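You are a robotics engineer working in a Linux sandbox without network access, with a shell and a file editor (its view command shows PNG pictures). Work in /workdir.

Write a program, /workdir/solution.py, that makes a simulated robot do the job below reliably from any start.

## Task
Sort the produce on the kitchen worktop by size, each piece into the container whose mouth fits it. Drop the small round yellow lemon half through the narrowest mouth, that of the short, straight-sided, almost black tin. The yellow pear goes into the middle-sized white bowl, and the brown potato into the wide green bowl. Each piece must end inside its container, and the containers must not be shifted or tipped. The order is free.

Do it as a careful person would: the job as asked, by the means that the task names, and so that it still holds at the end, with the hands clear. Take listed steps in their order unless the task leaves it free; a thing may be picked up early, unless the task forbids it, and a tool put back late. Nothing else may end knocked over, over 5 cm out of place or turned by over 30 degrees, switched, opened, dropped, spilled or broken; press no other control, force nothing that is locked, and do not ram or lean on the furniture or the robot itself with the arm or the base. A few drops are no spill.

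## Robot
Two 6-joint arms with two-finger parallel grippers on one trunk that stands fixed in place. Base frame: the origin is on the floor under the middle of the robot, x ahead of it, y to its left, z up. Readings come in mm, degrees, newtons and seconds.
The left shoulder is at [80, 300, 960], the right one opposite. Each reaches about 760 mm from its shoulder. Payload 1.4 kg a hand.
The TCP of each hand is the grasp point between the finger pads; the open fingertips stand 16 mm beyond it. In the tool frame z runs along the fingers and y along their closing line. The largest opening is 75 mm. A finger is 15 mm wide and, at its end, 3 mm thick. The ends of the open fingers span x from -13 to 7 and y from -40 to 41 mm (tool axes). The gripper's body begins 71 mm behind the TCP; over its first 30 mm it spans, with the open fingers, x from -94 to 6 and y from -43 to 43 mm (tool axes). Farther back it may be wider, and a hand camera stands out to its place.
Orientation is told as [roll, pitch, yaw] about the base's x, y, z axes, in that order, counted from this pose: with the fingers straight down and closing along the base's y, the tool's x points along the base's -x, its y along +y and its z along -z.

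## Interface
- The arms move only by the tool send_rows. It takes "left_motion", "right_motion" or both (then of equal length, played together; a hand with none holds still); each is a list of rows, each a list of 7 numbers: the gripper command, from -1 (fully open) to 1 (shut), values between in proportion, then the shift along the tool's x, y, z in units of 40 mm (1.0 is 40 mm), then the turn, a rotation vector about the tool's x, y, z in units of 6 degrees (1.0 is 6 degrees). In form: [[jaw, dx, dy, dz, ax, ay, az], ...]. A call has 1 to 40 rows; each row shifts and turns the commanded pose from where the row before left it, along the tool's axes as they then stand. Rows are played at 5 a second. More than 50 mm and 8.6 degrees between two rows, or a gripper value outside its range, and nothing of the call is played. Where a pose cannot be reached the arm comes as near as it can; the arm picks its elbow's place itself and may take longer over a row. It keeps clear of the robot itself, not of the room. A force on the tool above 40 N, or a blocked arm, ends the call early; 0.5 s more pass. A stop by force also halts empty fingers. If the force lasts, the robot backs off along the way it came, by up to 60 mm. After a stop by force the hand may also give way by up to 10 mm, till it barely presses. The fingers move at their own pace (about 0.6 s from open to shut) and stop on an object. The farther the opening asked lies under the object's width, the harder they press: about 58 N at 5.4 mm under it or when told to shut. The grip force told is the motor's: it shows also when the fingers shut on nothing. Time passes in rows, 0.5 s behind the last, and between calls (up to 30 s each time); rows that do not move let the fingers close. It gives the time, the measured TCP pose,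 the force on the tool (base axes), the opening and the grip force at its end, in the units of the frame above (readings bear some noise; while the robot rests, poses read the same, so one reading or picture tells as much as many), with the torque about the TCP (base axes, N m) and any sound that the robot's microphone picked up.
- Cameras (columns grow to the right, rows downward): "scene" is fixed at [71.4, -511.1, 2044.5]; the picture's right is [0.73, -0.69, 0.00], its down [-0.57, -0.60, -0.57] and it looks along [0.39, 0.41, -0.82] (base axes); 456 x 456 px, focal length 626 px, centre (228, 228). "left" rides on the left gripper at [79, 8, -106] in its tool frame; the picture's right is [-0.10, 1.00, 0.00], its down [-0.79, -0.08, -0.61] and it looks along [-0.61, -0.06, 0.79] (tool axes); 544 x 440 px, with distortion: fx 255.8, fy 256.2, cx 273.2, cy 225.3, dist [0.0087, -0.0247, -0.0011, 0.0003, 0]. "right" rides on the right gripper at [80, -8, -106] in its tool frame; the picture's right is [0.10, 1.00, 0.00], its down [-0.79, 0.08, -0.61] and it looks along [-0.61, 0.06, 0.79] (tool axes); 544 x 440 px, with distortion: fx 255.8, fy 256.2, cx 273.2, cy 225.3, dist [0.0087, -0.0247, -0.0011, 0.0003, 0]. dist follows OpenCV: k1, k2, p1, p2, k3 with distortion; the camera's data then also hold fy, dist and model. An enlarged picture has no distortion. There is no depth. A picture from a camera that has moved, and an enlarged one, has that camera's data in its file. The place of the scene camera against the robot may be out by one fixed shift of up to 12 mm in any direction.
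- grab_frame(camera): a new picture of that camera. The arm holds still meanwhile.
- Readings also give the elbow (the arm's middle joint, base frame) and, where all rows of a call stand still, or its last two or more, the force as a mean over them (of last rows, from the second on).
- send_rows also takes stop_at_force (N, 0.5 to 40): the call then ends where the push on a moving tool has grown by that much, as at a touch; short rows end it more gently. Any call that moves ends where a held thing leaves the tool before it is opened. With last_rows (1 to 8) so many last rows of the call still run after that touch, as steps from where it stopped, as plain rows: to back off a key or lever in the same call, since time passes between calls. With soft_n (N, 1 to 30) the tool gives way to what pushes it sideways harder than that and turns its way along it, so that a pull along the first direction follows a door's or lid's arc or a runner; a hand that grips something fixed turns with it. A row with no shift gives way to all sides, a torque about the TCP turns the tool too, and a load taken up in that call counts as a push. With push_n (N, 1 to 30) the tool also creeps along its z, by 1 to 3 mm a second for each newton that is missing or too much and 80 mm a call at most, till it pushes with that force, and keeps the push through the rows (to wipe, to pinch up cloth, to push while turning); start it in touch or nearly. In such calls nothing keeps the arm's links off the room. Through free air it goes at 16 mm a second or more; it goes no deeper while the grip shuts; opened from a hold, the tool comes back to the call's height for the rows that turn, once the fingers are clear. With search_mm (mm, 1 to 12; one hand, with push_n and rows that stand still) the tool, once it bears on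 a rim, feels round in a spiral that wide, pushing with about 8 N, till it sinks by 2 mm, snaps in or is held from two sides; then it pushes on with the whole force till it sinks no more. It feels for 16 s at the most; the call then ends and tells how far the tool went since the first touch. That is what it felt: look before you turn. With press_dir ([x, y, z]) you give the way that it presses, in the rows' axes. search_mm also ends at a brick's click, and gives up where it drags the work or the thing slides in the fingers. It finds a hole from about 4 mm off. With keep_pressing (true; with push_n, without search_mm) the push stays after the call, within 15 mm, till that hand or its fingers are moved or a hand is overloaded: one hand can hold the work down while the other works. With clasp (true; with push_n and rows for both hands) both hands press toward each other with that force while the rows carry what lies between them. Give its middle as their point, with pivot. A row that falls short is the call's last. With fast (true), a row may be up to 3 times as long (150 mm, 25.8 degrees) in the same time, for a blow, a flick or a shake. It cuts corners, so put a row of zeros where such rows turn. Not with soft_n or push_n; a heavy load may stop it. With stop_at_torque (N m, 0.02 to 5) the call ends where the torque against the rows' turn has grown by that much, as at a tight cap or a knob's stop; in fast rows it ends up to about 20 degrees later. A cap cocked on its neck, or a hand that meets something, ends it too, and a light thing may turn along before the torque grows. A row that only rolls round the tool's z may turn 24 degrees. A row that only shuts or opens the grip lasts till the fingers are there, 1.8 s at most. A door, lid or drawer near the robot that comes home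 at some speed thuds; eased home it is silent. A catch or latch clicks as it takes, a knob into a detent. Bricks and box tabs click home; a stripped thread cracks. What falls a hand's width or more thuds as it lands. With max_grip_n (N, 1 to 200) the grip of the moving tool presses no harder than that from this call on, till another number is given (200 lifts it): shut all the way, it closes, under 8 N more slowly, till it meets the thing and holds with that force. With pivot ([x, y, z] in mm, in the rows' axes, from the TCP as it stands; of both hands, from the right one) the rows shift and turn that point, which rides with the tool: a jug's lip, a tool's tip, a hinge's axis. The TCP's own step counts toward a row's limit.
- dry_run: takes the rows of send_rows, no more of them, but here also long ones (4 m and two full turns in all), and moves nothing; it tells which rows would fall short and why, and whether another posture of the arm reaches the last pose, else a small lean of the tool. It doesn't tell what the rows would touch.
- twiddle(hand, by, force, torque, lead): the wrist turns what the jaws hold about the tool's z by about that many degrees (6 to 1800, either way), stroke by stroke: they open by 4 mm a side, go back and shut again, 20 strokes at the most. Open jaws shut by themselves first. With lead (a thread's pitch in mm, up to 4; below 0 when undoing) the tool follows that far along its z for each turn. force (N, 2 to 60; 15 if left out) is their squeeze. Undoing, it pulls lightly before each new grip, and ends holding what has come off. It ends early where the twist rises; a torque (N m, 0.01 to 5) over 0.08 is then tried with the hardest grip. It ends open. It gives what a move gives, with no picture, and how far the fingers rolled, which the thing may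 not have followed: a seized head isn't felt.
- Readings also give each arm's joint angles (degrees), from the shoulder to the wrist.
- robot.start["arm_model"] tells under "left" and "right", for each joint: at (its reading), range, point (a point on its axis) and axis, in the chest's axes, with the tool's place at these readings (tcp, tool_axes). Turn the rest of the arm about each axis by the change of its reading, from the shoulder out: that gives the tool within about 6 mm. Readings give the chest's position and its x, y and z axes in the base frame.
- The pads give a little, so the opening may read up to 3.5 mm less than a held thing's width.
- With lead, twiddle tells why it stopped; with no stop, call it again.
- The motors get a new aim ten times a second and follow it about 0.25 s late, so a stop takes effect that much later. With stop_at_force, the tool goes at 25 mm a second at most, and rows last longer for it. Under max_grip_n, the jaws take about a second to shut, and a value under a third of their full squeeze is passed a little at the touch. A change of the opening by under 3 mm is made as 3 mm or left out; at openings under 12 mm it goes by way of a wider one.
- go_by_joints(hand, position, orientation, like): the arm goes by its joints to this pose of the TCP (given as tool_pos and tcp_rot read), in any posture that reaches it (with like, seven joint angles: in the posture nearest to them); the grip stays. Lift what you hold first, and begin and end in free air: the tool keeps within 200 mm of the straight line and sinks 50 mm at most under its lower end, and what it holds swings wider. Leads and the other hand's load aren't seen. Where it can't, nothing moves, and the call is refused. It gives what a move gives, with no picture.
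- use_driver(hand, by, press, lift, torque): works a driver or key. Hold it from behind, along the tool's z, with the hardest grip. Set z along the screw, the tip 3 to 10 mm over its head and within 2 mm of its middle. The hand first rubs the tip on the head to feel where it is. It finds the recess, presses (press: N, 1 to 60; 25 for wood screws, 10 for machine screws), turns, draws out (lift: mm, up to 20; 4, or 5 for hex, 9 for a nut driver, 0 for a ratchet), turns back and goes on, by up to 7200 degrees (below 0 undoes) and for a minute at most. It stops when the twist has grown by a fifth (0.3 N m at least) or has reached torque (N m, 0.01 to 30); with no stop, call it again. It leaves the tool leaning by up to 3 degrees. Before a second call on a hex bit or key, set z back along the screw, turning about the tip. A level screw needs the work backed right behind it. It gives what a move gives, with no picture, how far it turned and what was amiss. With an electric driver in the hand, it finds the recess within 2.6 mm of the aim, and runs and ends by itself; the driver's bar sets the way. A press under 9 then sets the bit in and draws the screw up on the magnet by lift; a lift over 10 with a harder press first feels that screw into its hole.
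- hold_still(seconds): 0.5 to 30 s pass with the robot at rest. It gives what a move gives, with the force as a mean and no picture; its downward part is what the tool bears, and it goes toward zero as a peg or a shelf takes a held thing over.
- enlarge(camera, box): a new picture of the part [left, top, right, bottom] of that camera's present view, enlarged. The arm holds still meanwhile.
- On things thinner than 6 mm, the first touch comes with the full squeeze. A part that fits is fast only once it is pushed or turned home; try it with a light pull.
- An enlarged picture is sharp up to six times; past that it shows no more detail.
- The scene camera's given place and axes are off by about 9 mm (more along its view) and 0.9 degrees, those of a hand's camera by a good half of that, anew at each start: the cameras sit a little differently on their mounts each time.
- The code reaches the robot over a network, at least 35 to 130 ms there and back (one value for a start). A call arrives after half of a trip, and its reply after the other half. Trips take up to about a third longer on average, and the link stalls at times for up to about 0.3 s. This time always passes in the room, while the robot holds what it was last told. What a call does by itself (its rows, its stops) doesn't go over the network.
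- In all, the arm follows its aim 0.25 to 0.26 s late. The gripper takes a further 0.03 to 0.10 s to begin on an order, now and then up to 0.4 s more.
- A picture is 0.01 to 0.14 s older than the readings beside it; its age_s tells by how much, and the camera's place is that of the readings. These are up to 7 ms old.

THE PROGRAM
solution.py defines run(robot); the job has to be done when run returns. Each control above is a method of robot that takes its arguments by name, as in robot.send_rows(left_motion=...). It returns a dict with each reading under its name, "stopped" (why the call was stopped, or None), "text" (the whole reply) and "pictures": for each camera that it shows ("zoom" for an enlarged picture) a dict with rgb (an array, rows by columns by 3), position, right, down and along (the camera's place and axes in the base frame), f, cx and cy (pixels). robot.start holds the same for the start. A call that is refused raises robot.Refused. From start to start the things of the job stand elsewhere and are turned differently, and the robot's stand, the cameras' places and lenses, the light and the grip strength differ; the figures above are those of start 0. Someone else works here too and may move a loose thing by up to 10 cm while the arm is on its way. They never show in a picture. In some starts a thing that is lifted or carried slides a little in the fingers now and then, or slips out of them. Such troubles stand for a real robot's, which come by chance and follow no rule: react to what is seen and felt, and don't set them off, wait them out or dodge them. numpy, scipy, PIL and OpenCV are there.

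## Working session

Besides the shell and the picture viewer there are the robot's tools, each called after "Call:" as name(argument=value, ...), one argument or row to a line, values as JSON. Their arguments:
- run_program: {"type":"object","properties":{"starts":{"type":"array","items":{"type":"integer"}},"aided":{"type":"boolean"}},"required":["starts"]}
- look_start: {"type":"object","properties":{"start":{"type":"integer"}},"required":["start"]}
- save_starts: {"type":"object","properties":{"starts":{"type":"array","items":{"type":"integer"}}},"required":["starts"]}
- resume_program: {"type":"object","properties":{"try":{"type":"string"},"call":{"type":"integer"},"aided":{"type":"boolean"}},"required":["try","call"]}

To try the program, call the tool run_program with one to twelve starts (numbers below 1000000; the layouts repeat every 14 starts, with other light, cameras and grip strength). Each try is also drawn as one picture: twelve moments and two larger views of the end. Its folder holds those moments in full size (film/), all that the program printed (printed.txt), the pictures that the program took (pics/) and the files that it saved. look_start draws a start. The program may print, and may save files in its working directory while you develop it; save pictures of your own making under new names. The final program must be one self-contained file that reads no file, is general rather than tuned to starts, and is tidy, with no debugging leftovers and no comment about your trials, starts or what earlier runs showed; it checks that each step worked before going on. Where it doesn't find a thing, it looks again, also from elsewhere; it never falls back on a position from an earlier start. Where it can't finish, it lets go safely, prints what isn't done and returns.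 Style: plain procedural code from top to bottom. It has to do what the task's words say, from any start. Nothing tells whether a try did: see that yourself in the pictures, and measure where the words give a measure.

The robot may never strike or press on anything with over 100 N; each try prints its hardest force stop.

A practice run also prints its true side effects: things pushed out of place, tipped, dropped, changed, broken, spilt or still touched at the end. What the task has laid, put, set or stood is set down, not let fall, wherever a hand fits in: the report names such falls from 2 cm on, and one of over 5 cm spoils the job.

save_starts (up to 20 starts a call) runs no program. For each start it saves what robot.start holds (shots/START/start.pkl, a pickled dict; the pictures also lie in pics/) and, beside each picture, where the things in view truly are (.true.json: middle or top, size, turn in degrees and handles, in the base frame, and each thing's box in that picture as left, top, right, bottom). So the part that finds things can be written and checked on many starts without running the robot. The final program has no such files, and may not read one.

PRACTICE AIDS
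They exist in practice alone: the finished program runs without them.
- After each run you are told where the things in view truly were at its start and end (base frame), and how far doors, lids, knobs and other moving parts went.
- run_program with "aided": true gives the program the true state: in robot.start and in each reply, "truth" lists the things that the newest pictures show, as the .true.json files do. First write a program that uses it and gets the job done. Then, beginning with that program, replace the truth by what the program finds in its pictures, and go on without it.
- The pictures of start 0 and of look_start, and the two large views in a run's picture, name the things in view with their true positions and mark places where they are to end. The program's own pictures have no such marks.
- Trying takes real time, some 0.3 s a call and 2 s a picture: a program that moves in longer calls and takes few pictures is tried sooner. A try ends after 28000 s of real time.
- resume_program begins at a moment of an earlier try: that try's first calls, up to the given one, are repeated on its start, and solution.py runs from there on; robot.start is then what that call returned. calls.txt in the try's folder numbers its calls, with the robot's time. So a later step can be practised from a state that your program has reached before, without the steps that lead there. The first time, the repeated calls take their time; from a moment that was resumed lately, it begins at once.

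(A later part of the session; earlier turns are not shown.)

```bash
cd /workdir && cat dev/snap.py dev/dbg.py dev/sh.py dev/summ.py; ls runs | tail -40; ls dev
```

```text
# replays logs with the program that made them; saves (job, camera, picture, truth) at each look -> runs/X/snaps.pkl
import sys,glob,pickle,copy,os
from multiprocessing import Pool
class Replay:
    class Refused(Exception): pass
    def __init__(s,start,log): s.start=start; s.log=iter(log)
    def __getattr__(s,n):
        def f(**k):
            m,_,r=next(s.log); assert m==n,(m,n); return r
        return f
def one(d):
    G={}; exec(open(sys.argv[1]).read(),G); G['cv2'].setNumThreads(1)
    w='/tmp/replay_'+os.path.basename(d); os.makedirs(w,exist_ok=True); os.chdir(w)
    S=[]; g=G['take_in']
    def take_in(job,cam,pic):
        S.append((copy.deepcopy({k:({a:b for a,b in v.items() if a!='pictures'} if k=='readings' else v) for k,v in job.items() if k!='robot'}),cam,pic,copy.deepcopy(G['_T']))); return g(job,cam,pic)
    G['take_in']=take_in
    try: G['run'](Replay(*pickle.load(open(d+'/log.pkl','rb'))))
    except BaseException as e: print(d,repr(e))
    pickle.dump(S,open(d+'/snaps.pkl','wb')); return len(S)
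if __name__=='__main__':
    with Pool(2) as P: print(P.map(one,sum((glob.glob(f'/workdir/runs/{a}*') for a in sys.argv[2:]),[]),1))


# ======== development recorder
import sys, pickle, time, traceback
LONG={'green cereal bowl':'green bowl','white pudding bowl':'white bowl','lemon half':'lemon half','pear':'pear','pork pie tin':'tin','potato':'potato'}
_T={}; _F={}; _LOG=[]; _J=[]; _N=[0]
def _tr(r):
    for t in r.get('truth',[]):
        if t['name'] in LONG: _T[LONG[t['name']]]=t
class _Rec:
    def __init__(s,robot): s._r=robot; s.start=robot.start; s.Refused=robot.Refused; _tr(s.start)
    def __getattr__(s,n):
        def f(**k):
            r=getattr(s._r,n)(**k); _LOG.append((n,k,r)); _tr(r)
            if n=='send_rows':
                h='left' if 'left_motion' in k else 'right'; job=dict(_J[0],readings=r); p,R=true_pose(job,h)
                snd=[l for l in r['text'].split('\n') if any(w in l for w in ('reach','sound','heard','thud'))]
                print('  #%d t%.0f %s n%d at'%(len(_LOG),r['t'],h[0],len(k[h+'_motion'])),np.round(p,1),'tilt %.0f'%np.degrees(np.arccos(-R[2,2])),'F',np.round(r[h+'_force']).astype(int),'w',r[h+'_gripper_width'],round(r[h+'_finger_force']),(r['stopped'] or '')[:70],snd or '')
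            return r
        return f
def _wrap(name,after):
    g=globals()[name]
    def f(*a,**k):
        t=time.process_time(); r=g(*a,**k); after(r,time.process_time()-t,*a); return r
    globals()[name]=f
def _fall(job,r): return placed(load_points(job),r['down'])[:,2].min()-thing_pose(job,GOALS[job['held']])[0][2]-FLOOR
def _a_fit(r,t,*a): _F.clear(); _F.update(r[2])
def _a_take(v,t,job,*a):
    o=''; k=_N[0]; _N[0]+=1
    for n in standing(job):
        P=thing_points(job,n); c=(P.min(0)+P.max(0))/2
        if n in _F: o+=' %s %.2f/%.1f%s'%(n[:3],*_F[n],np.round(c-(_T[n]['centre'] if n in _T else 0)).astype(int).tolist())
    print('LOOK',k,v['camera'],'z%.1f'%job['state'][WORKTOP],np.round(job['state'][CARRIER[v['camera']]],1).tolist(),o.replace(', ',','))
    im=np.clip(v['rgb'],0,255).astype(np.uint8)
    for n in job['stance']:
        c,_=visible_outline(job,v,n,thing_points(job,n))
        if c and n not in job['inside']:
            for p in c[1]: cv2.circle(im,tuple(np.round(p).astype(int).tolist()),1,(0,255,255) if n in v['seen'] else (255,0,0),-1)
    im=np.ascontiguousarray(im if v['camera']=='scene' else im[::-1,::-1]); cv2.putText(im,str(k),(5,25),0,.8,(255,255,255),2)
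    cv2.imwrite('o%02d.jpg'%k,im[...,::-1])
_wrap('new_job',lambda r,t,*a:_J.insert(0,r))
_wrap('fit_state',_a_fit); _wrap('take_in',_a_take)
_wrap('search',lambda r,t,job,v,n:print('   search',n,'was',np.round(_F.get(n,(0,0)),2),round(r[1],2),r[0] and (np.round(r[0][0]).tolist(),int(np.degrees(np.arccos(np.clip(r[0][1][2,2],-1,1))))),'T',n in _T and (_T[n]['centre'],_T[n]['tilt'],_T[n]['yaw'])))
_wrap('calibrate_mount',lambda r,t,job,h,p:print('MOUNT',h,np.round(job['mount'][h]['eye'],1),round(job['mount'][h]['match'],2)))
_wrap('plan_grasp',lambda r,t,job,n:print('GRASP',n,r and (r['hand'],round(float(r['heading'])),'tilt %.0f'%np.degrees(np.arccos(-r['axes'][2,2])),np.round(r['way'],2)),'%.1fs'%t))
_wrap('plan_release',lambda r,t,job,*a:print('RELEASE',r and ('fall %.0f cost %.0f tilt %.0f'%(_fall(job,r),r['cost'],np.degrees(np.arccos(-r['down'][1][2,2]))),np.round(r['down'][0],1)),'%.1fs'%t))
_wrap('check_hold',lambda r,t,job,*a:print('HOLD',r,np.round(job['grip'][0],1)))
for _n in ('colour_inside','approach','pick_up','lower_into_container'):
    _wrap(_n,lambda r,t,*a,_n=_n:(r or r is False) and print(_n.upper(),r))
_wrap('move',lambda r,t,job,h,poses,*a:print('       err',np.round(true_pose(job,h)[0]-poses[-1][0],1),'W %.2f'%job['weight'][h]))
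_run=run
def run(robot):
    out=sys.stdout; sys.stdout=open('out.txt','w',buffering=1)
    try: _run(_Rec(robot))
    except Exception: traceback.print_exc(file=sys.stdout); raise
    finally:
        if type(robot).__name__!='Replay': pickle.dump((robot.start,_LOG),open('log.pkl','wb'))
        sys.stdout=out; print('in',len(_J[0]['inside']))
# when do containers move? (aided runs)
import sys,glob,pickle,re,numpy as np
LONG={'green cereal bowl':'green','white pudding bowl':'white','pork pie tin':'tin'}
for d in sum((sorted(glob.glob(f'/workdir/runs/{a}*')) for a in sys.argv[1:]),[]):
    s,log=pickle.load(open(d+'/log.pkl','rb')); P={}; o=''; tag={}; cur='start'; n=0
    for l in open(d+'/out.txt'):
        w=l.split()
        if w and w[0] in('FORCED','LOWER_INTO_CONTAINER','APPROACH','GRASP','RELEASE'): cur=w[0][:3]+(w[1][0] if w[0][0] in 'LA' else ''); n=0
        if w and w[0][0]=='#': n+=1; tag[int(w[0][1:])]=cur+str(n)
    for i,r in enumerate([s]+[e[2] for e in log]):
        for t in r.get('truth',[]):
            if t['name'] in LONG:
                c=np.array(t['centre']); k=LONG[t['name']]
                if k in P and np.linalg.norm(c-P[k])>1.2: o+=' %s#%d %s%s'%(k,i,tag.get(i,'pic'),(c-P[k])[:2].astype(int))
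                P[k]=c
    print(d[14:],o)
import sys,glob,re,pickle,numpy as np
LONG={'green cereal bowl':'green','white pudding bowl':'white','lemon half':'lemon','pear':'pear','pork pie tin':'tin','potato':'potato'}
for d in sorted(glob.glob(f'/workdir/runs/{sys.argv[1]}*'),key=lambda d:(d[:17],int(d.split('start')[1]))):
    o=open(d+'/out.txt').read(); s,log=pickle.load(open(d+'/log.pkl','rb')); A={}; B={}
    for r in [s]+[e[2] for e in log]:
        for t in r.get('truth',[]):
            if t['name'] in LONG: A.setdefault(LONG[t['name']],t); B[LONG[t['name']]]=t
    x=''
    if A:
        c=lambda t:np.array(t['centre'])
        x='shift '+' '.join('%d'%round(np.linalg.norm(c(A[n])-c(B[n]))) for n in ('white','tin','green'))+' in '+' '.join('%d/%d/%d'%(np.linalg.norm((c(B[p])-c(B[n]))[:2]),B[p]['foot_top_z'][0]-B[n]['foot_top_z'][0],B[p]['tilt']) for p,n in (('pear','white'),('lemon','tin'),('potato','green')))
    print(d[14:],'calls',len(log),'slips',o.count('left the tool'),'noappr',o.count('APPROACH False'),'nograsp',len(re.findall('GRASP.*None',o)),'norel',o.count('RELEASE None'),'stops',o.count('stopped')-o.count('left the tool'),'reach',o.count('out of reach'),x,'col',[round(float(v),2) for v in re.findall(r'COLOUR_INSIDE (\S+)',o) if float(v)>.02],'fall',re.findall(r"fall (\d+)(?:(?!RELEASE).)*?LOWER_INTO_CONTAINER True",o,re.S),'ERR' if 'Traceback' in o else '')
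018_start14
018_start15
018_start16
018_start17
018_start18
018_start21
019_start0
019_start17
019_start2
019_start9
020_start17
020_start2
020_start21
020_start24
020_start39
020_start6
021_start2
021_start20
021_start22
021_start25
021_start26
021_start27
022_start20
022_start25
022_start26
022_start27
022_start28
022_start29
023_start23
023_start28
023_start30
023_start31
023_start32
023_start33
023_start34
023_start35
023_start36
023_start37
023_start38
023_start40
a7.py
arm.py
build.sh
ci.py
ci2.py
common.py
crops.pkl
dbg.py
e2.py
e3.py
e4.py
e5.py
e6.py
e7.py
e8.py
ed.py
f1.py
f2.py
f3.py
f4.py
fl.pkl
fl.py
hd.py
hd2.py
holds.py
holds2.py
ims.pkl
kin.py
lw.py
m0.png
m1.png
m2.png
mk.py
mo.py
mont.py
ov.py
p1.py
p2.py
p2_old.txt
p3.py
p4.py
p4_old.txt
peer.py
plan.py
rel.py
sceneviews.pkl
sh.py
show.py
slip.py
slip2.py
snap.py
sol021.py
sol023.py
story.py
summ.py
sz.py
t1.py
t2.py
ts.py
v.png
v2.png
v3.png
v_0.png
v_1.png
views.pkl
views2.pkl
vis0.py
```

```bash
cd /workdir && grep -n -A22 "GRASP potato" runs/020_start17/out.txt | tail -5; awk '/GRASP potato/{f=1} f' runs/020_start17/out.txt | cut -c1-230 | sed -n 18,70p
```

```text
152-HOLD True [ 0.7 -1.8  9.1]
153-PICK_UP True
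154-RELEASE ('fall 24 cost 31 tilt 69', array([736.3,  61.2, 999.3])) 0.4s
155-  #71 t127 l n8 at [ 731.4   64.2 1050.8] tilt 70 F [-8  3 -4] w 64.7 16  
156-       err [0.7 1.  6.4] W 1.62
LOOK 24 left z933.9 [4.1, 7.2, 1.3, -0.8, 5.0, 1.8]  gre 0.91/0.6[0,2,12] whi 0.82/0.7[-2,2,11] tin 0.94/0.8[-1,2,11]
HOLD True [ 0.7 -1.8  9.1]
PICK_UP True
RELEASE ('fall 24 cost 31 tilt 69', array([736.3,  61.2, 999.3])) 0.4s
  #71 t127 l n8 at [ 731.4   64.2 1050.8] tilt 70 F [-8  3 -4] w 64.7 16  
       err [0.7 1.  6.4] W 1.62
   search green bowl was [0.19 0.67] 0.79 ([757.0, 55.0, 948.0], 0) T ([744.0, 55.0, 953.0], 0, -5.0)
   search white bowl was [0.24 0.52] 0.41 ([740.0, -106.0, 944.0], 0) T ([741.0, -105.0, 956.0], 0, -5.0)
LOOK 25 left z934.0 [4.6, 7.1, 1.0, -0.8, 5.0, 1.8]  gre 0.39/0.8[29,-6,12] whi 0.24/0.5[-2,2,11]
HOLD True [-0.8 -1.4 10.6]
RELEASE ('fall 38 cost 50 tilt 75', array([ 756. ,   56.2, 1012.9])) 0.3s
  #73 t129 l n3 at [ 749.8   59.  1049.5] tilt 76 F [-9  2 -4] w 64.7 16  
       err [-0.5  0.8  5.1] W 1.44
   search green bowl was [0.2  0.62] 0.41 ([809.0, 1.0, 922.0], 0) T ([744.0, 55.0, 953.0], 0, -5.0)
   search white bowl was [0.07 0.31] 0.17 ([795.0, -204.0, 930.0], 0) T ([741.0, -105.0, 956.0], 0, -5.0)
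LOOK 26 left z934.0 [4.6, 7.1, 1.0, -0.8, 5.0, 1.8]  gre 0.20/0.6[29,-6,12] whi 0.07/0.3[-2,2,11]
HOLD True [-2.2  0.6 11.9]
RELEASE ('fall 39 cost 51 tilt 75', array([ 753.9,   54.8, 1013.4])) 0.3s
  #75 t133 l n10 at [ 753.4   54.7 1014.7] tilt 75 F [10 -4  1] w 64.7 16  
       err [-0.5 -0.1  1.3] W 1.40
LOWER_INTO_CONTAINER True
  #76 t134 l n4 at [ 755.6   53.6 1022.3] tilt 77 F [ 7 -2 -1] w 74.6 0  
  #77 t137 l n10 at [ 728.    62.7 1096.4] tilt 76 F [-10   4  -5] w 74.6 0  
       err [-0.2 -0.7 -5.8] W 0.08
  #78 t141 l n17 at [ 319.   299.1 1109.5] tilt 31 F [ 2 -1  2] w 74.6 0  
       err [-1.  -0.9  0.5] W 0.05
   search green bowl was [0.19 1.  ] 0.14 ([763.0, 20.0, 940.0], 0) T ([744.0, 55.0, 953.0], 0, -5.0)
   search potato was [0 0] 0.59 ([835.0, 129.0, 960.0], 0) T ([746.0, 51.0, 955.0], 0, -11.0)
LOOK 27 scene z934.0 [-6.8, -3.6, -23.6, 0.3, 0.3, 0.4]  gre 0.19/1.0[29,-6,12] whi 0.86/0.3[-2,2,11]
CI potato scene 0.0
  #80 t145 l n11 at [ 209.2  513.8 1106.4] tilt 30 F [ 0 -2 -2] w 74.6 0  
       err [ 0.1  0.8 -2.6] W 0.22
  #81 t148 r n11 at [ 208.7 -511.9 1107.7] tilt 29 F [-1  1 -3] w 69.7 0  
       err [-0.4  1.1 -1.3] W -0.08
   search green bowl was [0.17 1.  ] 0.16 ([784.0, 36.0, 935.0], 0) T ([744.0, 55.0, 953.0], 0, -5.0)
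   search potato was [0 0] 0.59 ([835.0, 129.0, 960.0], 0) T ([746.0, 51.0, 955.0], 0, -11.0)
LOOK 28 scene z934.0 [-6.8, -3.6, -23.6, 0.3, 0.3, 0.4]  gre 0.17/1.0[29,-6,12] whi 0.88/0.3[-2,2,11]
CI potato scene 0.0
  #83 t151 l n11 at [ 323.   298.5 1108.2] tilt 30 F [-3  1 -4] w 74.6 0  
       err [ 3.  -1.5 -0.8] W 0.27
  #84 t155 l n16 at [ 715.9   95.7 1130.4] tilt 70 F [2 0 0] w 74.6 0  
       err [0.1 0.3 6.3] W 0.18
   search green bowl was [0.54 0.73] 0.25 ([764.0, 74.0, 936.0], 0) T ([744.0, 55.0, 953.0], 0, -5.0)
   search potato was [0 0] 0.72 ([760.0, 267.0, 960.0], 0) T ([746.0, 51.0, 955.0], 0, -11.0)
LOOK 29 left z934.3 [2.6, 6.4, 0.9, -1.0, 4.5, 2.5]  gre 0.52/0.7[31,-8,12] pot 0.67/0.6[15,215,6]
  #86 t159 l n16 at [ 318.9  300.2 1109.7] tilt 30 F [ 0  1 -2] w 74.6 0  
       err [-1.1  0.2  0.3] W 0.16
CI potato left 1.29
COLOUR_INSIDE 1.2933286700332374
  #87 t162 r n11 at [ 321.  -298.1 1108.2] tilt 30 F [0 0 0] w 69.7 0  
       err [ 1.   1.9 -1.1] W 0.00
```

```bash
cd /workdir && awk '/GRASP potato/{f=1} f' runs/023_start31/out.txt | cut -c1-230 | sed -n 14,50p; grep -h "search \(green\|white\|tin\)" runs/02*/out.txt | grep -v "was \[0 0\]" | cut -c1-200 | head -60
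```

```text
APPROACH True
  #52 t76 l n4 at [630.3  51.9 948.6] tilt 52 F [-7  3 -1] w 65.6 15  
  #53 t78 l n12 at [ 558.2   64.7 1023.9] tilt 52 F [ 2  0 -2] w 65.6 15  
       err [ 1.6 -1.7  0.2] W 1.79
LOOK 20 left z920.7 [6.8, 3.0, 2.2, -0.8, 4.7, 2.5]  gre 0.83/0.5[-2,-3,8] whi 0.70/0.6[-4,-4,8] tin 0.94/0.9[-5,-4,8]
HOLD True [ 1.7 -2.   3.3]
PICK_UP True
RELEASE ('fall 26 cost 36 tilt 69', array([732.3,  57.2, 985.9])) 0.4s
  #55 t81 l n9 at [ 726.5   59.2 1035.8] tilt 70 F [-13   4  -5] w 65.6 14  
       err [-0.3 -0.1  6.4] W 1.55
   search green bowl was [0.29 0.58] 0.64 ([756.0, 52.0, 928.0], 0) T ([744.0, 55.0, 943.0], 0, -5.0)
   search white bowl was [0.67 0.47] 0.67 ([747.0, -110.0, 921.0], 0) T ([741.0, -105.0, 946.0], 0, -5.0)
LOOK 21 left z921.0 [9.3, 3.3, 1.8, -0.9, 4.9, 3.1]  gre 0.29/0.6[-3,-3,9] whi 0.67/0.5[-5,-4,8]
HOLD True [ 1.1 -2.1  3.5]
RELEASE ('fall 26 cost 36 tilt 69', array([731.5,  57.5, 985.9])) 0.4s
  #57 t85 l n12 at [732.4  57.4 988. ] tilt 70 F [10 -4  1] w 65.6 15  
       err [ 1.  -0.1  2.1] W 1.47
LOWER_INTO_CONTAINER True
  #58 t87 l n4 at [733.2  56.9 989.4] tilt 70 F [ 5 -2 -1] w 74.6 0  
  #59 t89 l n10 at [ 705.4   67.4 1063.1] tilt 70 F [ 5 -2  0] w 74.6 0  
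       err [-0.5  0.6 -6.2] W 0.09
  #60 t93 l n17 at [ 317.3  299.9 1096.8] tilt 31 F [ 0  0 -1] w 74.6 0  
       err [-2.7 -0.1  0.8] W 0.04
   search potato was [0 0] 0.58 ([888.0, 21.0, 947.0], 0) T ([739.0, 53.0, 945.0], 4, -20.0)
LOOK 22 scene z920.9 [-2.0, 0.5, -0.2, -0.5, 0.3, 0.6]  gre 0.96/1.0[-3,-4,9] whi 1.00/0.3[-5,-4,8]
COLOUR_INSIDE 1.0550701019243818
   search white bowl was [0.55 0.67] 0.5 ([768.0, -99.0, 923.0], 0) T ([741.0, -105.0, 956.0], 0, -5.0)
   search white bowl was [0.68 0.5 ] 0.64 ([762.0, -99.0, 920.0], 0) T ([741.0, -105.0, 956.0], 0, -5.0)
   search green bowl was [0.67 0.62] 0.75 ([759.0, 63.0, 933.0], 0) T ([744.0, 55.0, 953.0], 0, -5.0)
   search white bowl was [0.65 0.39] 0.36 ([781.0, -364.0, 935.0], 0) T ([741.0, -105.0, 956.0], 0, -5.0)
   search green bowl was [0.19 0.67] 0.79 ([757.0, 55.0, 948.0], 0) T ([744.0, 55.0, 953.0], 0, -5.0)
   search white bowl was [0.24 0.52] 0.41 ([740.0, -106.0, 944.0], 0) T ([741.0, -105.0, 956.0], 0, -5.0)
   search green bowl was [0.2  0.62] 0.41 ([809.0, 1.0, 922.0], 0) T ([744.0, 55.0, 953.0], 0, -5.0)
   search white bowl was [0.07 0.31] 0.17 ([795.0, -204.0, 930.0], 0) T ([741.0, -105.0, 956.0], 0, -5.0)
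   search green bowl was [0.19 1.  ] 0.14 ([763.0, 20.0, 940.0], 0) T ([744.0, 55.0, 953.0], 0, -5.0)
   search green bowl was [0.17 1.  ] 0.16 ([784.0, 36.0, 935.0], 0) T ([744.0, 55.0, 953.0], 0, -5.0)
   search green bowl was [0.54 0.73] 0.25 ([764.0, 74.0, 936.0], 0) T ([744.0, 55.0, 953.0], 0, -5.0)
   search white bowl was [0.59 0.59] 0.59 ([714.0, 34.0, 913.0], 0) T ([724.0, 31.0, 953.0], 0, 3.0)
   search green bowl was [0.43 0.45] 0.04 ([675.0, 193.0, 912.0], 0) T ([706.0, 191.0, 951.0], 0, 3.0)
   search green bowl was [0.65 0.75] 0.83 ([714.0, 207.0, 914.0], 0) T ([706.0, 191.0, 951.0], 0, 3.0)
   search green bowl was [0.54 0.41] 0.15 ([712.0, 175.0, 914.0], 0) T ([706.0, 191.0, 951.0], 0, 3.0)
   search white bowl was [0.67 0.84] 0.72 ([726.0, 37.0, 915.0], 0) T ([724.0, 31.0, 953.0], 0, 3.0)
   search green bowl was [0.17 0.77] 0.84 ([716.0, 191.0, 913.0], 0) T ([706.0, 191.0, 951.0], 0, 3.0)
   search white bowl was [0.55 0.8 ] 0.76 ([748.0, 22.0, 910.0], 0) T ([724.0, 31.0, 953.0], 0, 3.0)
   search white bowl was [0.65 0.62] 0.66 ([726.0, 34.0, 918.0], 0) T ([724.0, 31.0, 953.0], 0, 3.0)
   search white bowl was [0.66 0.83] 0.51 ([726.0, 28.0, 917.0], 0) T ([724.0, 31.0, 953.0], 0, 3.0)
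   search green bowl was [0.68 0.8 ] 0.7 ([629.0, -437.0, 905.0], 0) T ([607.0, -442.0, 947.0], 0, -47.0)
   search white bowl was [0.52 0.72] 0.17 ([297.0, -652.0, 914.0], 0) T ([496.0, -558.0, 949.0], 0, -47.0)
   search white bowl was [0.47 0.72] 0.13 ([411.0, -848.0, 912.0], 0) T ([496.0, -558.0, 949.0], 0, -47.0)
   search green bowl was [0.65 0.55] 0.84 ([621.0, -439.0, 905.0], 0) T ([607.0, -442.0, 947.0], 0, -47.0)
   search white bowl was [0.65 0.39] 0.42 ([902.0, 200.0, 897.0], 0) T ([740.0, 85.0, 942.0], 0, -80.0)
   search white bowl was [0.64 0.75] 0.5 ([810.0, 131.0, 909.0], 0) T ([740.0, 85.0, 942.0], 0, -80.0)
   search white bowl was [0.55 0.48] 0.34 ([847.0, -186.0, 913.0], 0) T ([740.0, 85.0, 942.0], 0, -80.0)
   search green bowl was [0.12 0.69] 0.55 ([781.0, 272.0, 914.0], 0) T ([716.0, 229.0, 939.0], 0, 4.0)
   search white bowl was [0.01 0.62] 0.4 ([916.0, 565.0, 918.0], 0) T ([740.0, 85.0, 942.0], 0, -80.0)
   search tin was [0.04 1.  ] 0.52 ([789.0, -64.0, 918.0], 0) T ([745.0, -60.0, 939.0], 0, 4.0)
   search green bowl was [0.67 0.64] 0.63 ([705.0, 231.0, 913.0], 0) T ([716.0, 229.0, 939.0], 0, 4.0)
   search white bowl was [0.19 0.31] 0.36 ([836.0, -336.0, 911.0], 0) T ([740.0, 85.0, 942.0], 0, -80.0)
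   search green bowl was [0.64 0.81] 0.24 ([694.0, 200.0, 911.0], 0) T ([716.0, 229.0, 939.0], 0, 4.0)
   search green bowl was [0.58 0.69] 0.88 ([732.0, 252.0, 905.0], 0) T ([716.0, 229.0, 939.0], 0, 4.0)
   search green bowl was [0.65 0.89] 0.67 ([723.0, 257.0, 907.0], 0) T ([716.0, 229.0, 939.0], 0, 4.0)
   search green bowl was [0.64 0.86] 0.29 ([687.0, 203.0, 916.0], 0) T ([716.0, 229.0, 939.0], 0, 4.0)
   search green bowl was [0.67 0.81] 0.3 ([673.0, 211.0, 916.0], 0) T ([716.0, 229.0, 939.0], 0, 4.0)
   search green bowl was [0.62 0.77] 0.81 ([734.0, 253.0, 905.0], 0) T ([716.0, 229.0, 939.0], 0, 4.0)
   search green bowl was [0.58 0.84] 0.64 ([731.0, 249.0, 905.0], 0) T ([716.0, 229.0, 939.0], 0, 4.0)
   search green bowl was [0.62 0.55] 0.66 ([714.0, 234.0, 917.0], 0) T ([714.0, 236.0, 938.0], 0, 7.0)
   search tin was [0.63 0.38] 0.61 ([751.0, -148.0, 904.0], 0) T ([748.0, -149.0, 940.0], 0, 0.0)
   search white bowl was [0.65 0.84] 0.6 ([762.0, -15.0, 904.0], 0) T ([746.0, -19.0, 943.0], 0, 0.0)
   search green bowl was [0.67 0.77] 0.77 ([725.0, 98.0, 904.0], 0) T ([736.0, 141.0, 941.0], 0, 0.0)
   search white bowl was [0.67 0.86] 0.6 ([756.0, -31.0, 905.0], 0) T ([746.0, -19.0, 943.0], 0, 0.0)
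   search white bowl was [0.67 0.64] 0.51 ([776.0, -49.0, 902.0], 0) T ([746.0, -19.0, 943.0], 0, 0.0)
   search white bowl was [0.65 0.59] 0.64 ([716.0, 35.0, 912.0], 0) T ([724.0, 31.0, 953.0], 0, 3.0)
   search white bowl was [0.66 0.84] 0.63 ([726.0, 40.0, 915.0], 0) T ([724.0, 31.0, 953.0], 0, 3.0)
   search green bowl was [0.66 0.73] 0.75 ([740.0, 244.0, 916.0], 0) T ([706.0, 191.0, 951.0], 0, 3.0)
   search green bowl was [0.66 0.7 ] 0.85 ([714.0, 208.0, 915.0], 0) T ([706.0, 191.0, 951.0], 0, 3.0)
   search green bowl was [0.64 0.78] 0.87 ([708.0, 200.0, 915.0], 0) T ([706.0, 191.0, 951.0], 0, 3.0)
   search green bowl was [0.58 0.44] 0.1 ([715.0, 171.0, 915.0], 0) T ([706.0, 191.0, 951.0], 0, 3.0)
   search green bowl was [0.56 0.42] 0.16 ([713.0, 180.0, 916.0], 0) T ([706.0, 191.0, 951.0], 0, 3.0)
   search green bowl was [0.62 1.  ] 0.84 ([708.0, 195.0, 917.0], 0) T ([706.0, 191.0, 951.0], 0, 3.0)
   search white bowl was [0.59 0.86] 0.6 ([725.0, 36.0, 918.0], 0) T ([724.0, 31.0, 953.0], 0, 3.0)
   search green bowl was [0.49 0.8 ] 0.82 ([725.0, 219.0, 913.0], 0) T ([706.0, 191.0, 951.0], 0, 3.0)
   search white bowl was [0.66 0.72] 0.67 ([722.0, 34.0, 919.0], 0) T ([724.0, 31.0, 953.0], 0, 3.0)
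   search white bowl was [0.66 0.86] 0.66 ([723.0, 35.0, 919.0], 0) T ([724.0, 31.0, 953.0], 0, 3.0)
   search white bowl was [0.66 0.8 ] 0.55 ([734.0, 46.0, 918.0], 0) T ([724.0, 31.0, 953.0], 0, 3.0)
   search white bowl was [0.67 0.86] 0.67 ([723.0, 34.0, 920.0], 0) T ([724.0, 31.0, 953.0], 0, 3.0)
   search green bowl was [0.42 0.78] 0.89 ([726.0, 220.0, 915.0], 0) T ([706.0, 191.0, 951.0], 0, 3.0)
```

```bash
cd /workdir && cat > dev/refind.py <<'E'
import sys,glob,re
for d in sum((sorted(glob.glob(f'/workdir/runs/{a}*')) for a in sys.argv[1:]),[]):
    L=open(d+'/out.txt').read().split('\n'); prev=''
    for i,l in enumerate(L):
        if l.startswith('LOOK'): prev=l
        m=re.match(r'\s+search (green|white|tin).* was \[([\d.]+)\s+([\d.]+)\s*\] ([\d.]+)',l)
        if m and float(m[3])>0:
            was,mer=float(m[2]),float(m[4])
            if mer>.68 and (was<=.5 or mer>was+.15):
                nxt=next(x for x in L[i:] if x.startswith('LOOK'))
                print(d[14:],l.strip()[:60]); print('     ',prev[:170]); print('     ',nxt[:170])
E
python3 dev/refind.py 020 021 022 023
```

```text
020_start17 search green bowl was [0.19 0.67] 0.79 ([757.0, 55.0, 948.0]
      LOOK 24 left z933.9 [4.1, 7.2, 1.3, -0.8, 5.0, 1.8]  gre 0.91/0.6[0,2,12] whi 0.82/0.7[-2,2,11] tin 0.94/0.8[-1,2,11]
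      LOOK 25 left z934.0 [4.6, 7.1, 1.0, -0.8, 5.0, 1.8]  gre 0.39/0.8[29,-6,12] whi 0.24/0.5[-2,2,11]
020_start2 search green bowl was [0.65 0.75] 0.83 ([714.0, 207.0, 914.0
      LOOK 12 right z914.6 [4.5, 5.7, 3.2, 1.1, 1.4, 2.3]  gre 0.75/0.8[1,4,-6] lem 0.98/1.0[0,4,-5] whi 0.78/0.7[0,5,-5] tin 0.91/0.6[1,4,-5] pot 0.91/0.7[2,3,-5]
      LOOK 13 right z914.5 [5.1, 5.9, 3.7, 1.1, 1.5, 2.4]  gre 0.84/0.8[7,14,-6] lem 1.00/1.0[1,3,-5] whi 0.84/0.6[0,5,-5] tin 0.98/0.4[1,4,-5] pot 0.97/0.5[2,3,-5]
020_start2 search green bowl was [0.17 0.77] 0.84 ([716.0, 191.0, 913.0
      LOOK 25 right z918.0 [0.4, 8.7, 3.8, -0.3, 0.9, 2.8]  gre 0.85/0.8[6,9,-3] whi 0.78/0.7[1,3,-1] tin 0.89/1.0[1,3,-2] pot 0.98/0.2[2,1,-1]
      LOOK 26 left z916.7 [-2.4, -1.0, -3.0, -1.0, -2.6, 2.9]  gre 0.66/0.8[5,1,-4] whi 0.71/0.9[1,3,-3] tin 0.70/1.0[1,3,-3] pot 0.94/1.0[2,1,-2]
020_start2 search white bowl was [0.55 0.8 ] 0.76 ([748.0, 22.0, 910.0]
      LOOK 26 left z916.7 [-2.4, -1.0, -3.0, -1.0, -2.6, 2.9]  gre 0.66/0.8[5,1,-4] whi 0.71/0.9[1,3,-3] tin 0.70/1.0[1,3,-3] pot 0.94/1.0[2,1,-2]
      LOOK 27 left z916.7 [-2.7, -2.4, -3.5, -1.0, -2.6, 3.4]  gre 0.83/0.6[6,1,-4] whi 0.61/0.8[5,2,-3] tin 0.98/0.7[1,3,-3] pot 0.85/1.0[1,0,-2]
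020_start21 search green bowl was [0.65 0.55] 0.84 ([621.0, -439.0, 905.
      LOOK 18 scene z911.1 [-10.2, 4.0, 15.9, -0.6, 0.2, 0.4]  whi 0.47/0.7[3,1,-5] tin 0.94/0.7[3,1,-5]
      LOOK 19 right z911.2 [-0.0, -1.0, 1.6, 0.8, -0.1, -0.5]  gre 0.69/0.5[5,1,-5] whi 0.94/0.8[3,1,-5] tin 0.93/1.0[3,1,-5]
020_start24 search green bowl was [0.58 0.69] 0.88 ([732.0, 252.0, 905.0
      LOOK 47 left z912.0 [-0.4, -3.3, -12.1, -2.3, -0.3, 2.0]  gre 0.64/0.8[-7,1,4] whi 0.83/0.9[-6,2,3] tin 0.79/0.4[-5,1,3]
      LOOK 48 right z912.0 [7.8, -3.9, -2.2, 0.1, 3.6, -0.9]  gre 0.71/0.7[4,13,3] whi 0.83/0.8[-6,2,3] tin 0.97/0.6[-6,0,3]
020_start24 search green bowl was [0.62 0.77] 0.81 ([734.0, 253.0, 905.0
      LOOK 61 left z911.9 [0.5, 0.9, -9.9, -1.8, -0.8, 2.7]  gre 0.67/0.8[-7,1,5] whi 0.87/0.9[-6,1,3] tin 0.87/0.5[-5,-1,2]
      LOOK 62 right z911.9 [6.1, -6.2, -4.6, -0.0, 4.0, -0.7]  gre 0.67/0.8[-1,9,3] whi 0.83/0.8[-5,1,3] tin 0.97/0.5[-5,-1,2]
021_start2 search green bowl was [0.66 0.7 ] 0.85 ([714.0, 208.0, 915.0
      LOOK 11 right z915.2 [4.1, 6.3, 4.1, 1.1, 1.4, 2.4]  gre 0.66/0.7[2,5,-6] lem 1.00/1.0[1,4,-5] whi 0.86/0.6[1,6,-4] tin 0.94/0.3[2,4,-5] pot 0.97/0.5[2,3,-4]
      LOOK 12 right z915.1 [4.6, 6.1, 4.4, 1.1, 1.5, 2.5]  gre 0.77/0.7[5,23,-5] lem 0.96/1.0[1,4,-5] whi 0.79/0.3[1,6,-5] tin 1.00/0.3[2,4,-5] pot 0.90/0.4[2,3,-4]
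021_start2 search green bowl was [0.64 0.78] 0.87 ([708.0, 200.0, 915.0
      LOOK 12 right z915.1 [4.6, 6.1, 4.4, 1.1, 1.5, 2.5]  gre 0.77/0.7[5,23,-5] lem 0.96/1.0[1,4,-5] whi 0.79/0.3[1,6,-5] tin 1.00/0.3[2,4,-5] pot 0.90/0.4[2,3,-4]
      LOOK 13 right z915.1 [3.8, 5.9, 4.3, 1.0, 1.2, 2.4]  gre 0.88/0.8[1,8,-5] whi 0.78/0.7[1,6,-5] tin 0.94/0.7[2,4,-5] pot 0.74/0.4[2,4,-4]
021_start2 search green bowl was [0.62 1.  ] 0.84 ([708.0, 195.0, 917.0
      LOOK 16 right z915.7 [-1.4, 7.7, 5.4, -0.7, 0.8, 2.7]  gre 0.90/0.6[3,9,-5] whi 0.85/0.7[1,5,-4] tin 0.82/1.0[1,5,-4]
      LOOK 17 scene z915.6 [12.2, 7.0, -13.6, -0.0, 0.2, -0.0]  gre 0.87/1.0[3,5,-5] whi 0.97/1.0[2,5,-4] tin 0.85/1.0[1,5,-4] pot 0.97/1.0[2,3,-3]
021_start2 search green bowl was [0.49 0.8 ] 0.82 ([725.0, 219.0, 913.0
      LOOK 23 right z917.8 [2.1, 7.8, -2.3, 1.6, 1.4, 2.7]  gre 0.81/0.8[1,4,-3] whi 0.60/0.9[0,4,-2] tin 0.93/0.7[0,4,-2] pot 0.89/1.0[1,3,-1] lem 0.98/1.0[-16,3,11]
      LOOK 24 right z917.7 [3.5, 7.5, -1.3, 1.5, 1.3, 2.8]  gre 0.59/0.8[8,13,-3] whi 0.66/0.7[0,5,-2] tin 0.92/0.5[0,4,-2] pot 0.94/0.7[1,3,-1] lem 0.60/1.0[-17,3,11]
021_start2 search green bowl was [0.42 0.78] 0.89 ([726.0, 220.0, 915.0
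      LOOK 33 right z918.9 [2.4, 7.9, -3.2, 2.0, 1.4, 3.0]  gre 0.84/0.8[1,4,-2] whi 0.67/0.9[0,4,-1] tin 0.88/0.7[0,3,-1] pot 0.86/1.0[1,2,0] lem 0.64/1.0[-5,4,12]
      LOOK 34 right z918.6 [4.0, 5.2, -1.9, 1.8, 1.3, 3.3]  gre 0.77/0.8[10,16,-3] whi 0.71/0.7[0,4,-1] tin 0.89/0.6[0,3,-2] pot 0.90/0.9[1,2,0] lem 0.87/1.0[-13,2,8]
021_start2 search green bowl was [0.61 1.  ] 0.87 ([707.0, 192.0, 921.0
      LOOK 46 right z919.0 [-2.0, 5.4, 1.5, -1.0, 1.5, 3.0]  gre 0.91/0.5[5,7,-2] whi 0.83/0.7[1,3,-1] tin 0.83/1.0[0,3,-1]
      LOOK 47 scene z918.9 [13.2, 8.7, -17.7, 0.1, 0.1, 0.2]  gre 0.87/1.0[2,3,-2] whi 0.96/1.0[1,3,-1] tin 0.85/1.0[0,3,-1] pot 0.95/1.0[1,2,0]
021_start22 search green bowl was [0.58 0.64] 0.77 ([768.0, 79.0, 924.0]
      LOOK 44 left z915.2 [6.9, 2.2, 7.1, -0.3, 3.2, 3.9]  gre 0.84/0.5[3,-3,-2] whi 0.77/0.8[1,-3,-2] tin 0.98/0.7[1,-3,-3]
      LOOK 45 left z915.2 [7.2, 2.2, 7.0, -0.3, 3.1, 3.9]  gre 0.42/0.6[20,-8,-2] whi 0.19/0.4[1,-2,-2]
021_start22 search green bowl was [0.1  0.53] 0.8 ([761.0, 80.0, 925.0],
      LOOK 45 left z915.2 [7.2, 2.2, 7.0, -0.3, 3.1, 3.9]  gre 0.42/0.6[20,-8,-2] whi 0.19/0.4[1,-2,-2]
      LOOK 46 left z915.3 [7.7, 2.2, 6.8, -0.3, 3.1, 3.9]  gre 0.36/0.5[10,-5,-2] whi 0.04/0.3[0,-2,-2]
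021_start22 search green bowl was [0.37 0.67] 0.93 ([760.0, 77.0, 923.0]
      LOOK 46 left z915.3 [7.7, 2.2, 6.8, -0.3, 3.1, 3.9]  gre 0.36/0.5[10,-5,-2] whi 0.04/0.3[0,-2,-2]
      LOOK 47 left z915.4 [8.6, 2.2, 6.8, -0.3, 2.9, 3.9]  gre 0.50/0.7[13,-9,-2] whi 0.34/0.4[0,-2,-2]
021_start25 search tin was [0.64 1.  ] 0.93 ([509.0, -572.0, 895.0], 0) 
      LOOK 23 scene z914.9 [-2.5, 5.7, -19.2, 0.5, -0.1, 0.2]  gre 0.83/1.0[1,-5,4] whi 0.96/1.0[-1,-3,5] tin 0.98/1.0[-1,-2,5] pot 0.96/1.0[0,-5,5]
      LOOK 24 scene z914.7 [-2.3, 4.2, -20.1, 0.4, -0.1, 0.2]  gre 0.79/0.9[1,-5,4] whi 0.96/1.0[-1,-3,4] tin 0.73/1.0[-2,-3,5] pot 0.88/1.0[0,-5,5]
021_start25 search tin was [0.67 1.  ] 0.94 ([508.0, -572.0, 896.0], 0) 
      LOOK 25 scene z914.7 [-1.9, 4.6, -19.9, 0.5, -0.1, 0.2]  gre 0.81/1.0[0,-5,4] whi 0.97/1.0[-1,-3,5] tin 0.97/1.0[-1,-2,5] pot 0.98/1.0[0,-4,5]
      LOOK 26 scene z914.5 [-1.5, 3.5, -20.5, 0.4, -0.1, 0.2]  gre 0.79/0.9[1,-5,4] whi 0.96/1.0[-1,-3,4] tin 0.78/1.0[-2,-3,4] pot 0.88/1.0[1,-4,5]
021_start25 search tin was [0.65 1.  ] 0.94 ([504.0, -571.0, 898.0], 0) 
      LOOK 39 scene z915.5 [-4.0, 5.7, -22.3, 0.5, -0.2, 0.1]  gre 0.77/1.0[-3,-3,5] whi 0.98/1.0[-5,-2,6] tin 0.98/1.0[-5,-1,5]
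      LOOK 40 scene z915.3 [-3.8, 4.6, -22.9, 0.4, -0.2, 0.1]  gre 0.73/1.0[-3,-3,5] whi 0.96/1.0[-4,-2,6] tin 0.78/1.0[-6,-2,5]
021_start25 search tin was [0.65 1.  ] 0.93 ([504.0, -571.0, 898.0], 0) 
      LOOK 41 scene z915.3 [-3.7, 4.8, -22.7, 0.4, -0.2, 0.1]  gre 0.79/1.0[-3,-3,5] whi 0.98/1.0[-5,-2,6] tin 0.95/1.0[-5,-1,5]
      LOOK 42 scene z915.2 [-3.5, 3.9, -23.2, 0.4, -0.2, 0.1]  gre 0.76/1.0[-3,-3,5] whi 0.96/1.0[-4,-2,6] tin 0.72/1.0[-6,-2,5]
021_start25 search tin was [0.63 1.  ] 0.92 ([501.0, -571.0, 900.0], 0) 
      LOOK 48 scene z915.9 [-5.9, 5.8, -24.5, 0.5, -0.2, 0.2]  gre 0.78/1.0[-5,-2,5] whi 0.95/1.0[-7,-2,6] tin 0.94/1.0[-7,-1,6]
      LOOK 49 scene z915.8 [-5.8, 4.9, -25.0, 0.4, -0.2, 0.2]  gre 0.78/1.0[-5,-3,5] whi 0.96/1.0[-7,-2,6] tin 0.79/1.0[-8,-2,6]
021_start26 search white bowl was [0.54 0.78] 0.71 ([738.0, -16.0, 905.0
      LOOK 75 right z905.1 [-2.5, 3.9, -3.8, 2.1, -1.2, 0.2]  gre 0.93/0.3[2,-2,-4] whi 0.97/0.8[1,-3,-3] tin 0.77/0.7[-1,-3,-2] lem 1.00/1.0[-4,2,5]
      LOOK 76 right z905.2 [-1.1, 5.1, -4.9, 2.2, -1.1, 0.0]  whi 0.70/0.8[4,-3,-3] tin 0.95/0.6[-1,-3,-2] lem 0.34/1.0[-4,2,5]
021_start26 search white bowl was [0.63 0.78] 0.8 ([746.0, -15.0, 902.0]
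      LOOK 78 right z905.2 [-1.4, 5.2, -5.0, 2.5, -1.4, 0.4]  gre 0.91/0.2[2,-2,-4] whi 0.93/0.9[3,-2,-3] tin 0.76/0.7[-1,-3,-2] lem 0.97/1.0[-4,3,5]
      LOOK 79 right z905.2 [-0.7, 5.9, -5.6, 2.5, -1.3, 0.3]  whi 0.80/0.8[7,-3,-3] tin 0.89/0.5[-1,-4,-2] lem 0.32/1.0[-4,3,5]
022_start26 search green bowl was [0.63 0.7 ] 0.92 ([726.0, 156.0, 904.0
      LOOK 10 right z904.8 [0.3, 3.8, -0.8, 1.7, -0.7, -0.9]  gre 0.76/0.8[1,1,-4] lem 1.00/1.0[0,0,-3] whi 0.82/0.7[1,0,-3] tin 0.88/0.6[1,0,-3] pot 0.96/0.4[3,-1,-4]
      LOOK 11 right z904.6 [0.6, 3.9, -0.9, 1.7, -0.5, -0.8]  gre 0.91/0.7[7,10,-4] lem 0.98/1.0[0,0,-3] whi 0.80/0.5[2,0,-4] tin 0.88/0.4[1,0,-3] pot 0.92/0.2[3,-1,-4]
022_start26 search white bowl was [0.63 0.7 ] 0.81 ([749.0, -22.0, 900.0
      LOOK 31 left z904.4 [1.4, 2.6, -2.3, 1.1, -0.1, 1.6]  gre 0.74/0.8[5,3,-4] whi 0.73/0.8[2,0,-4] tin 0.88/1.0[1,0,-4] pot 0.91/1.0[4,0,-4]
      LOOK 32 left z904.4 [2.2, 0.7, -3.0, 1.1, -0.0, 1.6]  gre 0.91/0.6[4,3,-4] whi 0.60/0.7[4,-3,-4] tin 0.97/0.6[1,0,-4] pot 0.86/1.0[4,0,-4]
022_start27 search tin was [0.29 0.8 ] 0.85 ([453.0, -636.0, 892.0], 0) 
      LOOK 20 right z900.0 [2.5, -5.0, -2.4, 1.1, -1.6, 1.1]  gre 0.87/0.8[1,-1,-7] whi 0.79/0.5[0,0,-7] tin 1.00/0.3[-1,1,-7] pot 0.88/0.4[3,-2,-7]
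      LOOK 21 scene z900.0 [-16.9, 3.5, 7.4, -0.3, -0.6, -0.2]  gre 1.00/0.2[1,-1,-7] whi 0.99/1.0[0,0,-7] tin 0.90/0.6[-1,1,-7] lem 0.96/1.0[-7,1,-1]
022_start27 search tin was [0.38 0.41] 0.75 ([532.0, -624.0, 902.0], 0) 
      LOOK 24 right z900.0 [7.4, -4.1, -1.9, 1.6, -0.7, 0.8]  gre 0.89/0.4[2,-1,-7] whi 0.85/0.3[0,2,-7] tin 0.91/0.5[-1,1,-7] pot 0.91/0.9[3,0,-7] lem 0.94/1.0[-6,3,0]
      LOOK 25 right z900.0 [7.5, -4.0, -2.0, 1.5, -0.6, 0.9]  gre 0.85/0.3[2,-1,-7] tin 0.81/0.5[80,5,-6] pot 0.94/0.8[3,0,-7] lem 0.93/0.9[-6,2,0]
022_start27 search tin was [0.   0.36] 0.97 ([453.0, -628.0, 900.0], 0) 
      LOOK 25 right z900.0 [7.5, -4.0, -2.0, 1.5, -0.6, 0.9]  gre 0.85/0.3[2,-1,-7] tin 0.81/0.5[80,5,-6] pot 0.94/0.8[3,0,-7] lem 0.93/0.9[-6,2,0]
      LOOK 26 right z900.0 [6.9, -3.9, -1.8, 1.6, -0.6, 0.9]  gre 0.79/0.6[2,-1,-7] whi 0.93/0.5[0,1,-7] tin 0.97/0.7[-2,2,-7] pot 0.95/0.8[3,0,-7]
023_start36 search white bowl was [0.57 0.86] 0.73 ([754.0, -84.0, 915.0
      LOOK 16 left z916.6 [4.5, -1.0, 2.3, -0.9, 3.5, 4.3]  gre 0.71/0.8[0,-3,-3] whi 0.74/0.8[-1,-3,-3] tin 0.96/0.7[-2,-3,-3] pot 0.85/1.0[0,-3,-3]
      LOOK 17 left z917.5 [7.1, -0.9, 2.9, -0.6, 2.9, 4.4]  gre 0.80/0.6[0,-3,-2] whi 0.63/0.9[0,-3,-3] tin 0.81/0.4[-1,-3,-2] pot 0.88/1.0[-2,-3,-2]
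023_start36 search white bowl was [0.66 0.53] 0.86 ([750.0, -79.0, 918.0
      LOOK 20 left z917.8 [7.5, 0.3, 4.7, -0.9, 2.9, 4.5]  gre 0.73/0.5[0,-3,-1] whi 0.63/0.9[-1,-3,-2] tin 0.99/0.5[-1,-3,-2]
      LOOK 21 left z918.4 [13.2, 0.4, 3.3, -1.0, 3.3, 3.6]  gre 0.80/0.7[-1,-3,-1] whi 0.92/0.6[1,-1,-2]
023_start40 search tin was [0.57 0.66] 0.89 ([743.0, -252.0, 923.0], 0) 
      LOOK 17 right z919.9 [3.4, -2.3, -3.4, 2.3, -0.7, -0.6]  whi 0.82/0.3[-1,-7,-4] tin 0.97/0.6[-3,-8,-4]
      LOOK 18 scene z919.9 [-7.6, -3.5, -3.6, 1.2, 0.5, -0.5]  gre 0.85/0.5[1,-5,-5] whi 0.95/1.0[-1,-7,-4] tin 0.89/0.7[-3,-7,-4] pot 0.98/0.7[3,-7,-5]
```

```bash
cd /workdir && ls runs/*/snaps.pkl; nproc; cat dev/ed.py; diff <(sed -n '1,/development recorder/p' dev/sol023.py) solution.py
```

```text
2
class F:
    def __init__(s,n): s.n=f'/workdir/dev/{n}.py'; s.p=open(s.n).read()
    def sub(s,a,b,new):
        i=s.p.index(a); j=s.p.index(b,i+1) if b else len(s.p); s.p=s.p[:i]+new+s.p[j:]; return s.w()
    def rep(s,a,b):
        assert a in s.p,a; s.p=s.p.replace(a,b); return s.w()
    def w(s): open(s.n,'w').write(s.p); return s
969c969
<     return np.array((5, 0, 12) if lies_flat(job, piece) else (-3, 0, 3))
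---
>     return np.array((5, 0, 12) if lies_flat(job, piece) else (-2, 0, 5))
1169c1169
<     """Look where the piece now sits in the fingers. Returns whether it is still held."""
---
>     """Look how far the piece has sunk in the fingers. Returns whether it is still held."""
1173c1173
<         pose, merit = polish(job, view, piece, thing_pose(job, piece), (6, 6, 6, 3, 3, 6))
---
>         pose, merit = polish(job, view, piece, thing_pose(job, piece), (1.5, 1.5, 6, 3, 3, 6))
1325,1327d1324
< 
< 
< # ======== development recorderls: cannot access 'runs/*/snaps.pkl': No such file or directory
```

```bash
cd /workdir && df -h . | tail -1; time python3 dev/snap.py /workdir/dev/sol023.py 023
```

```text
/dev/vda        252G  7.9G   74G  10% /
in 3
in 3
in 3
in 3
in 3
in 3
in 3
in 3
in 3
in 3
in 3
in 3
[26, 23, 23, 23, 23, 26, 34, 28, 23, 23, 23, 23]
real	1m11.637s
user	2m14.470s
sys	0m2.217s
```

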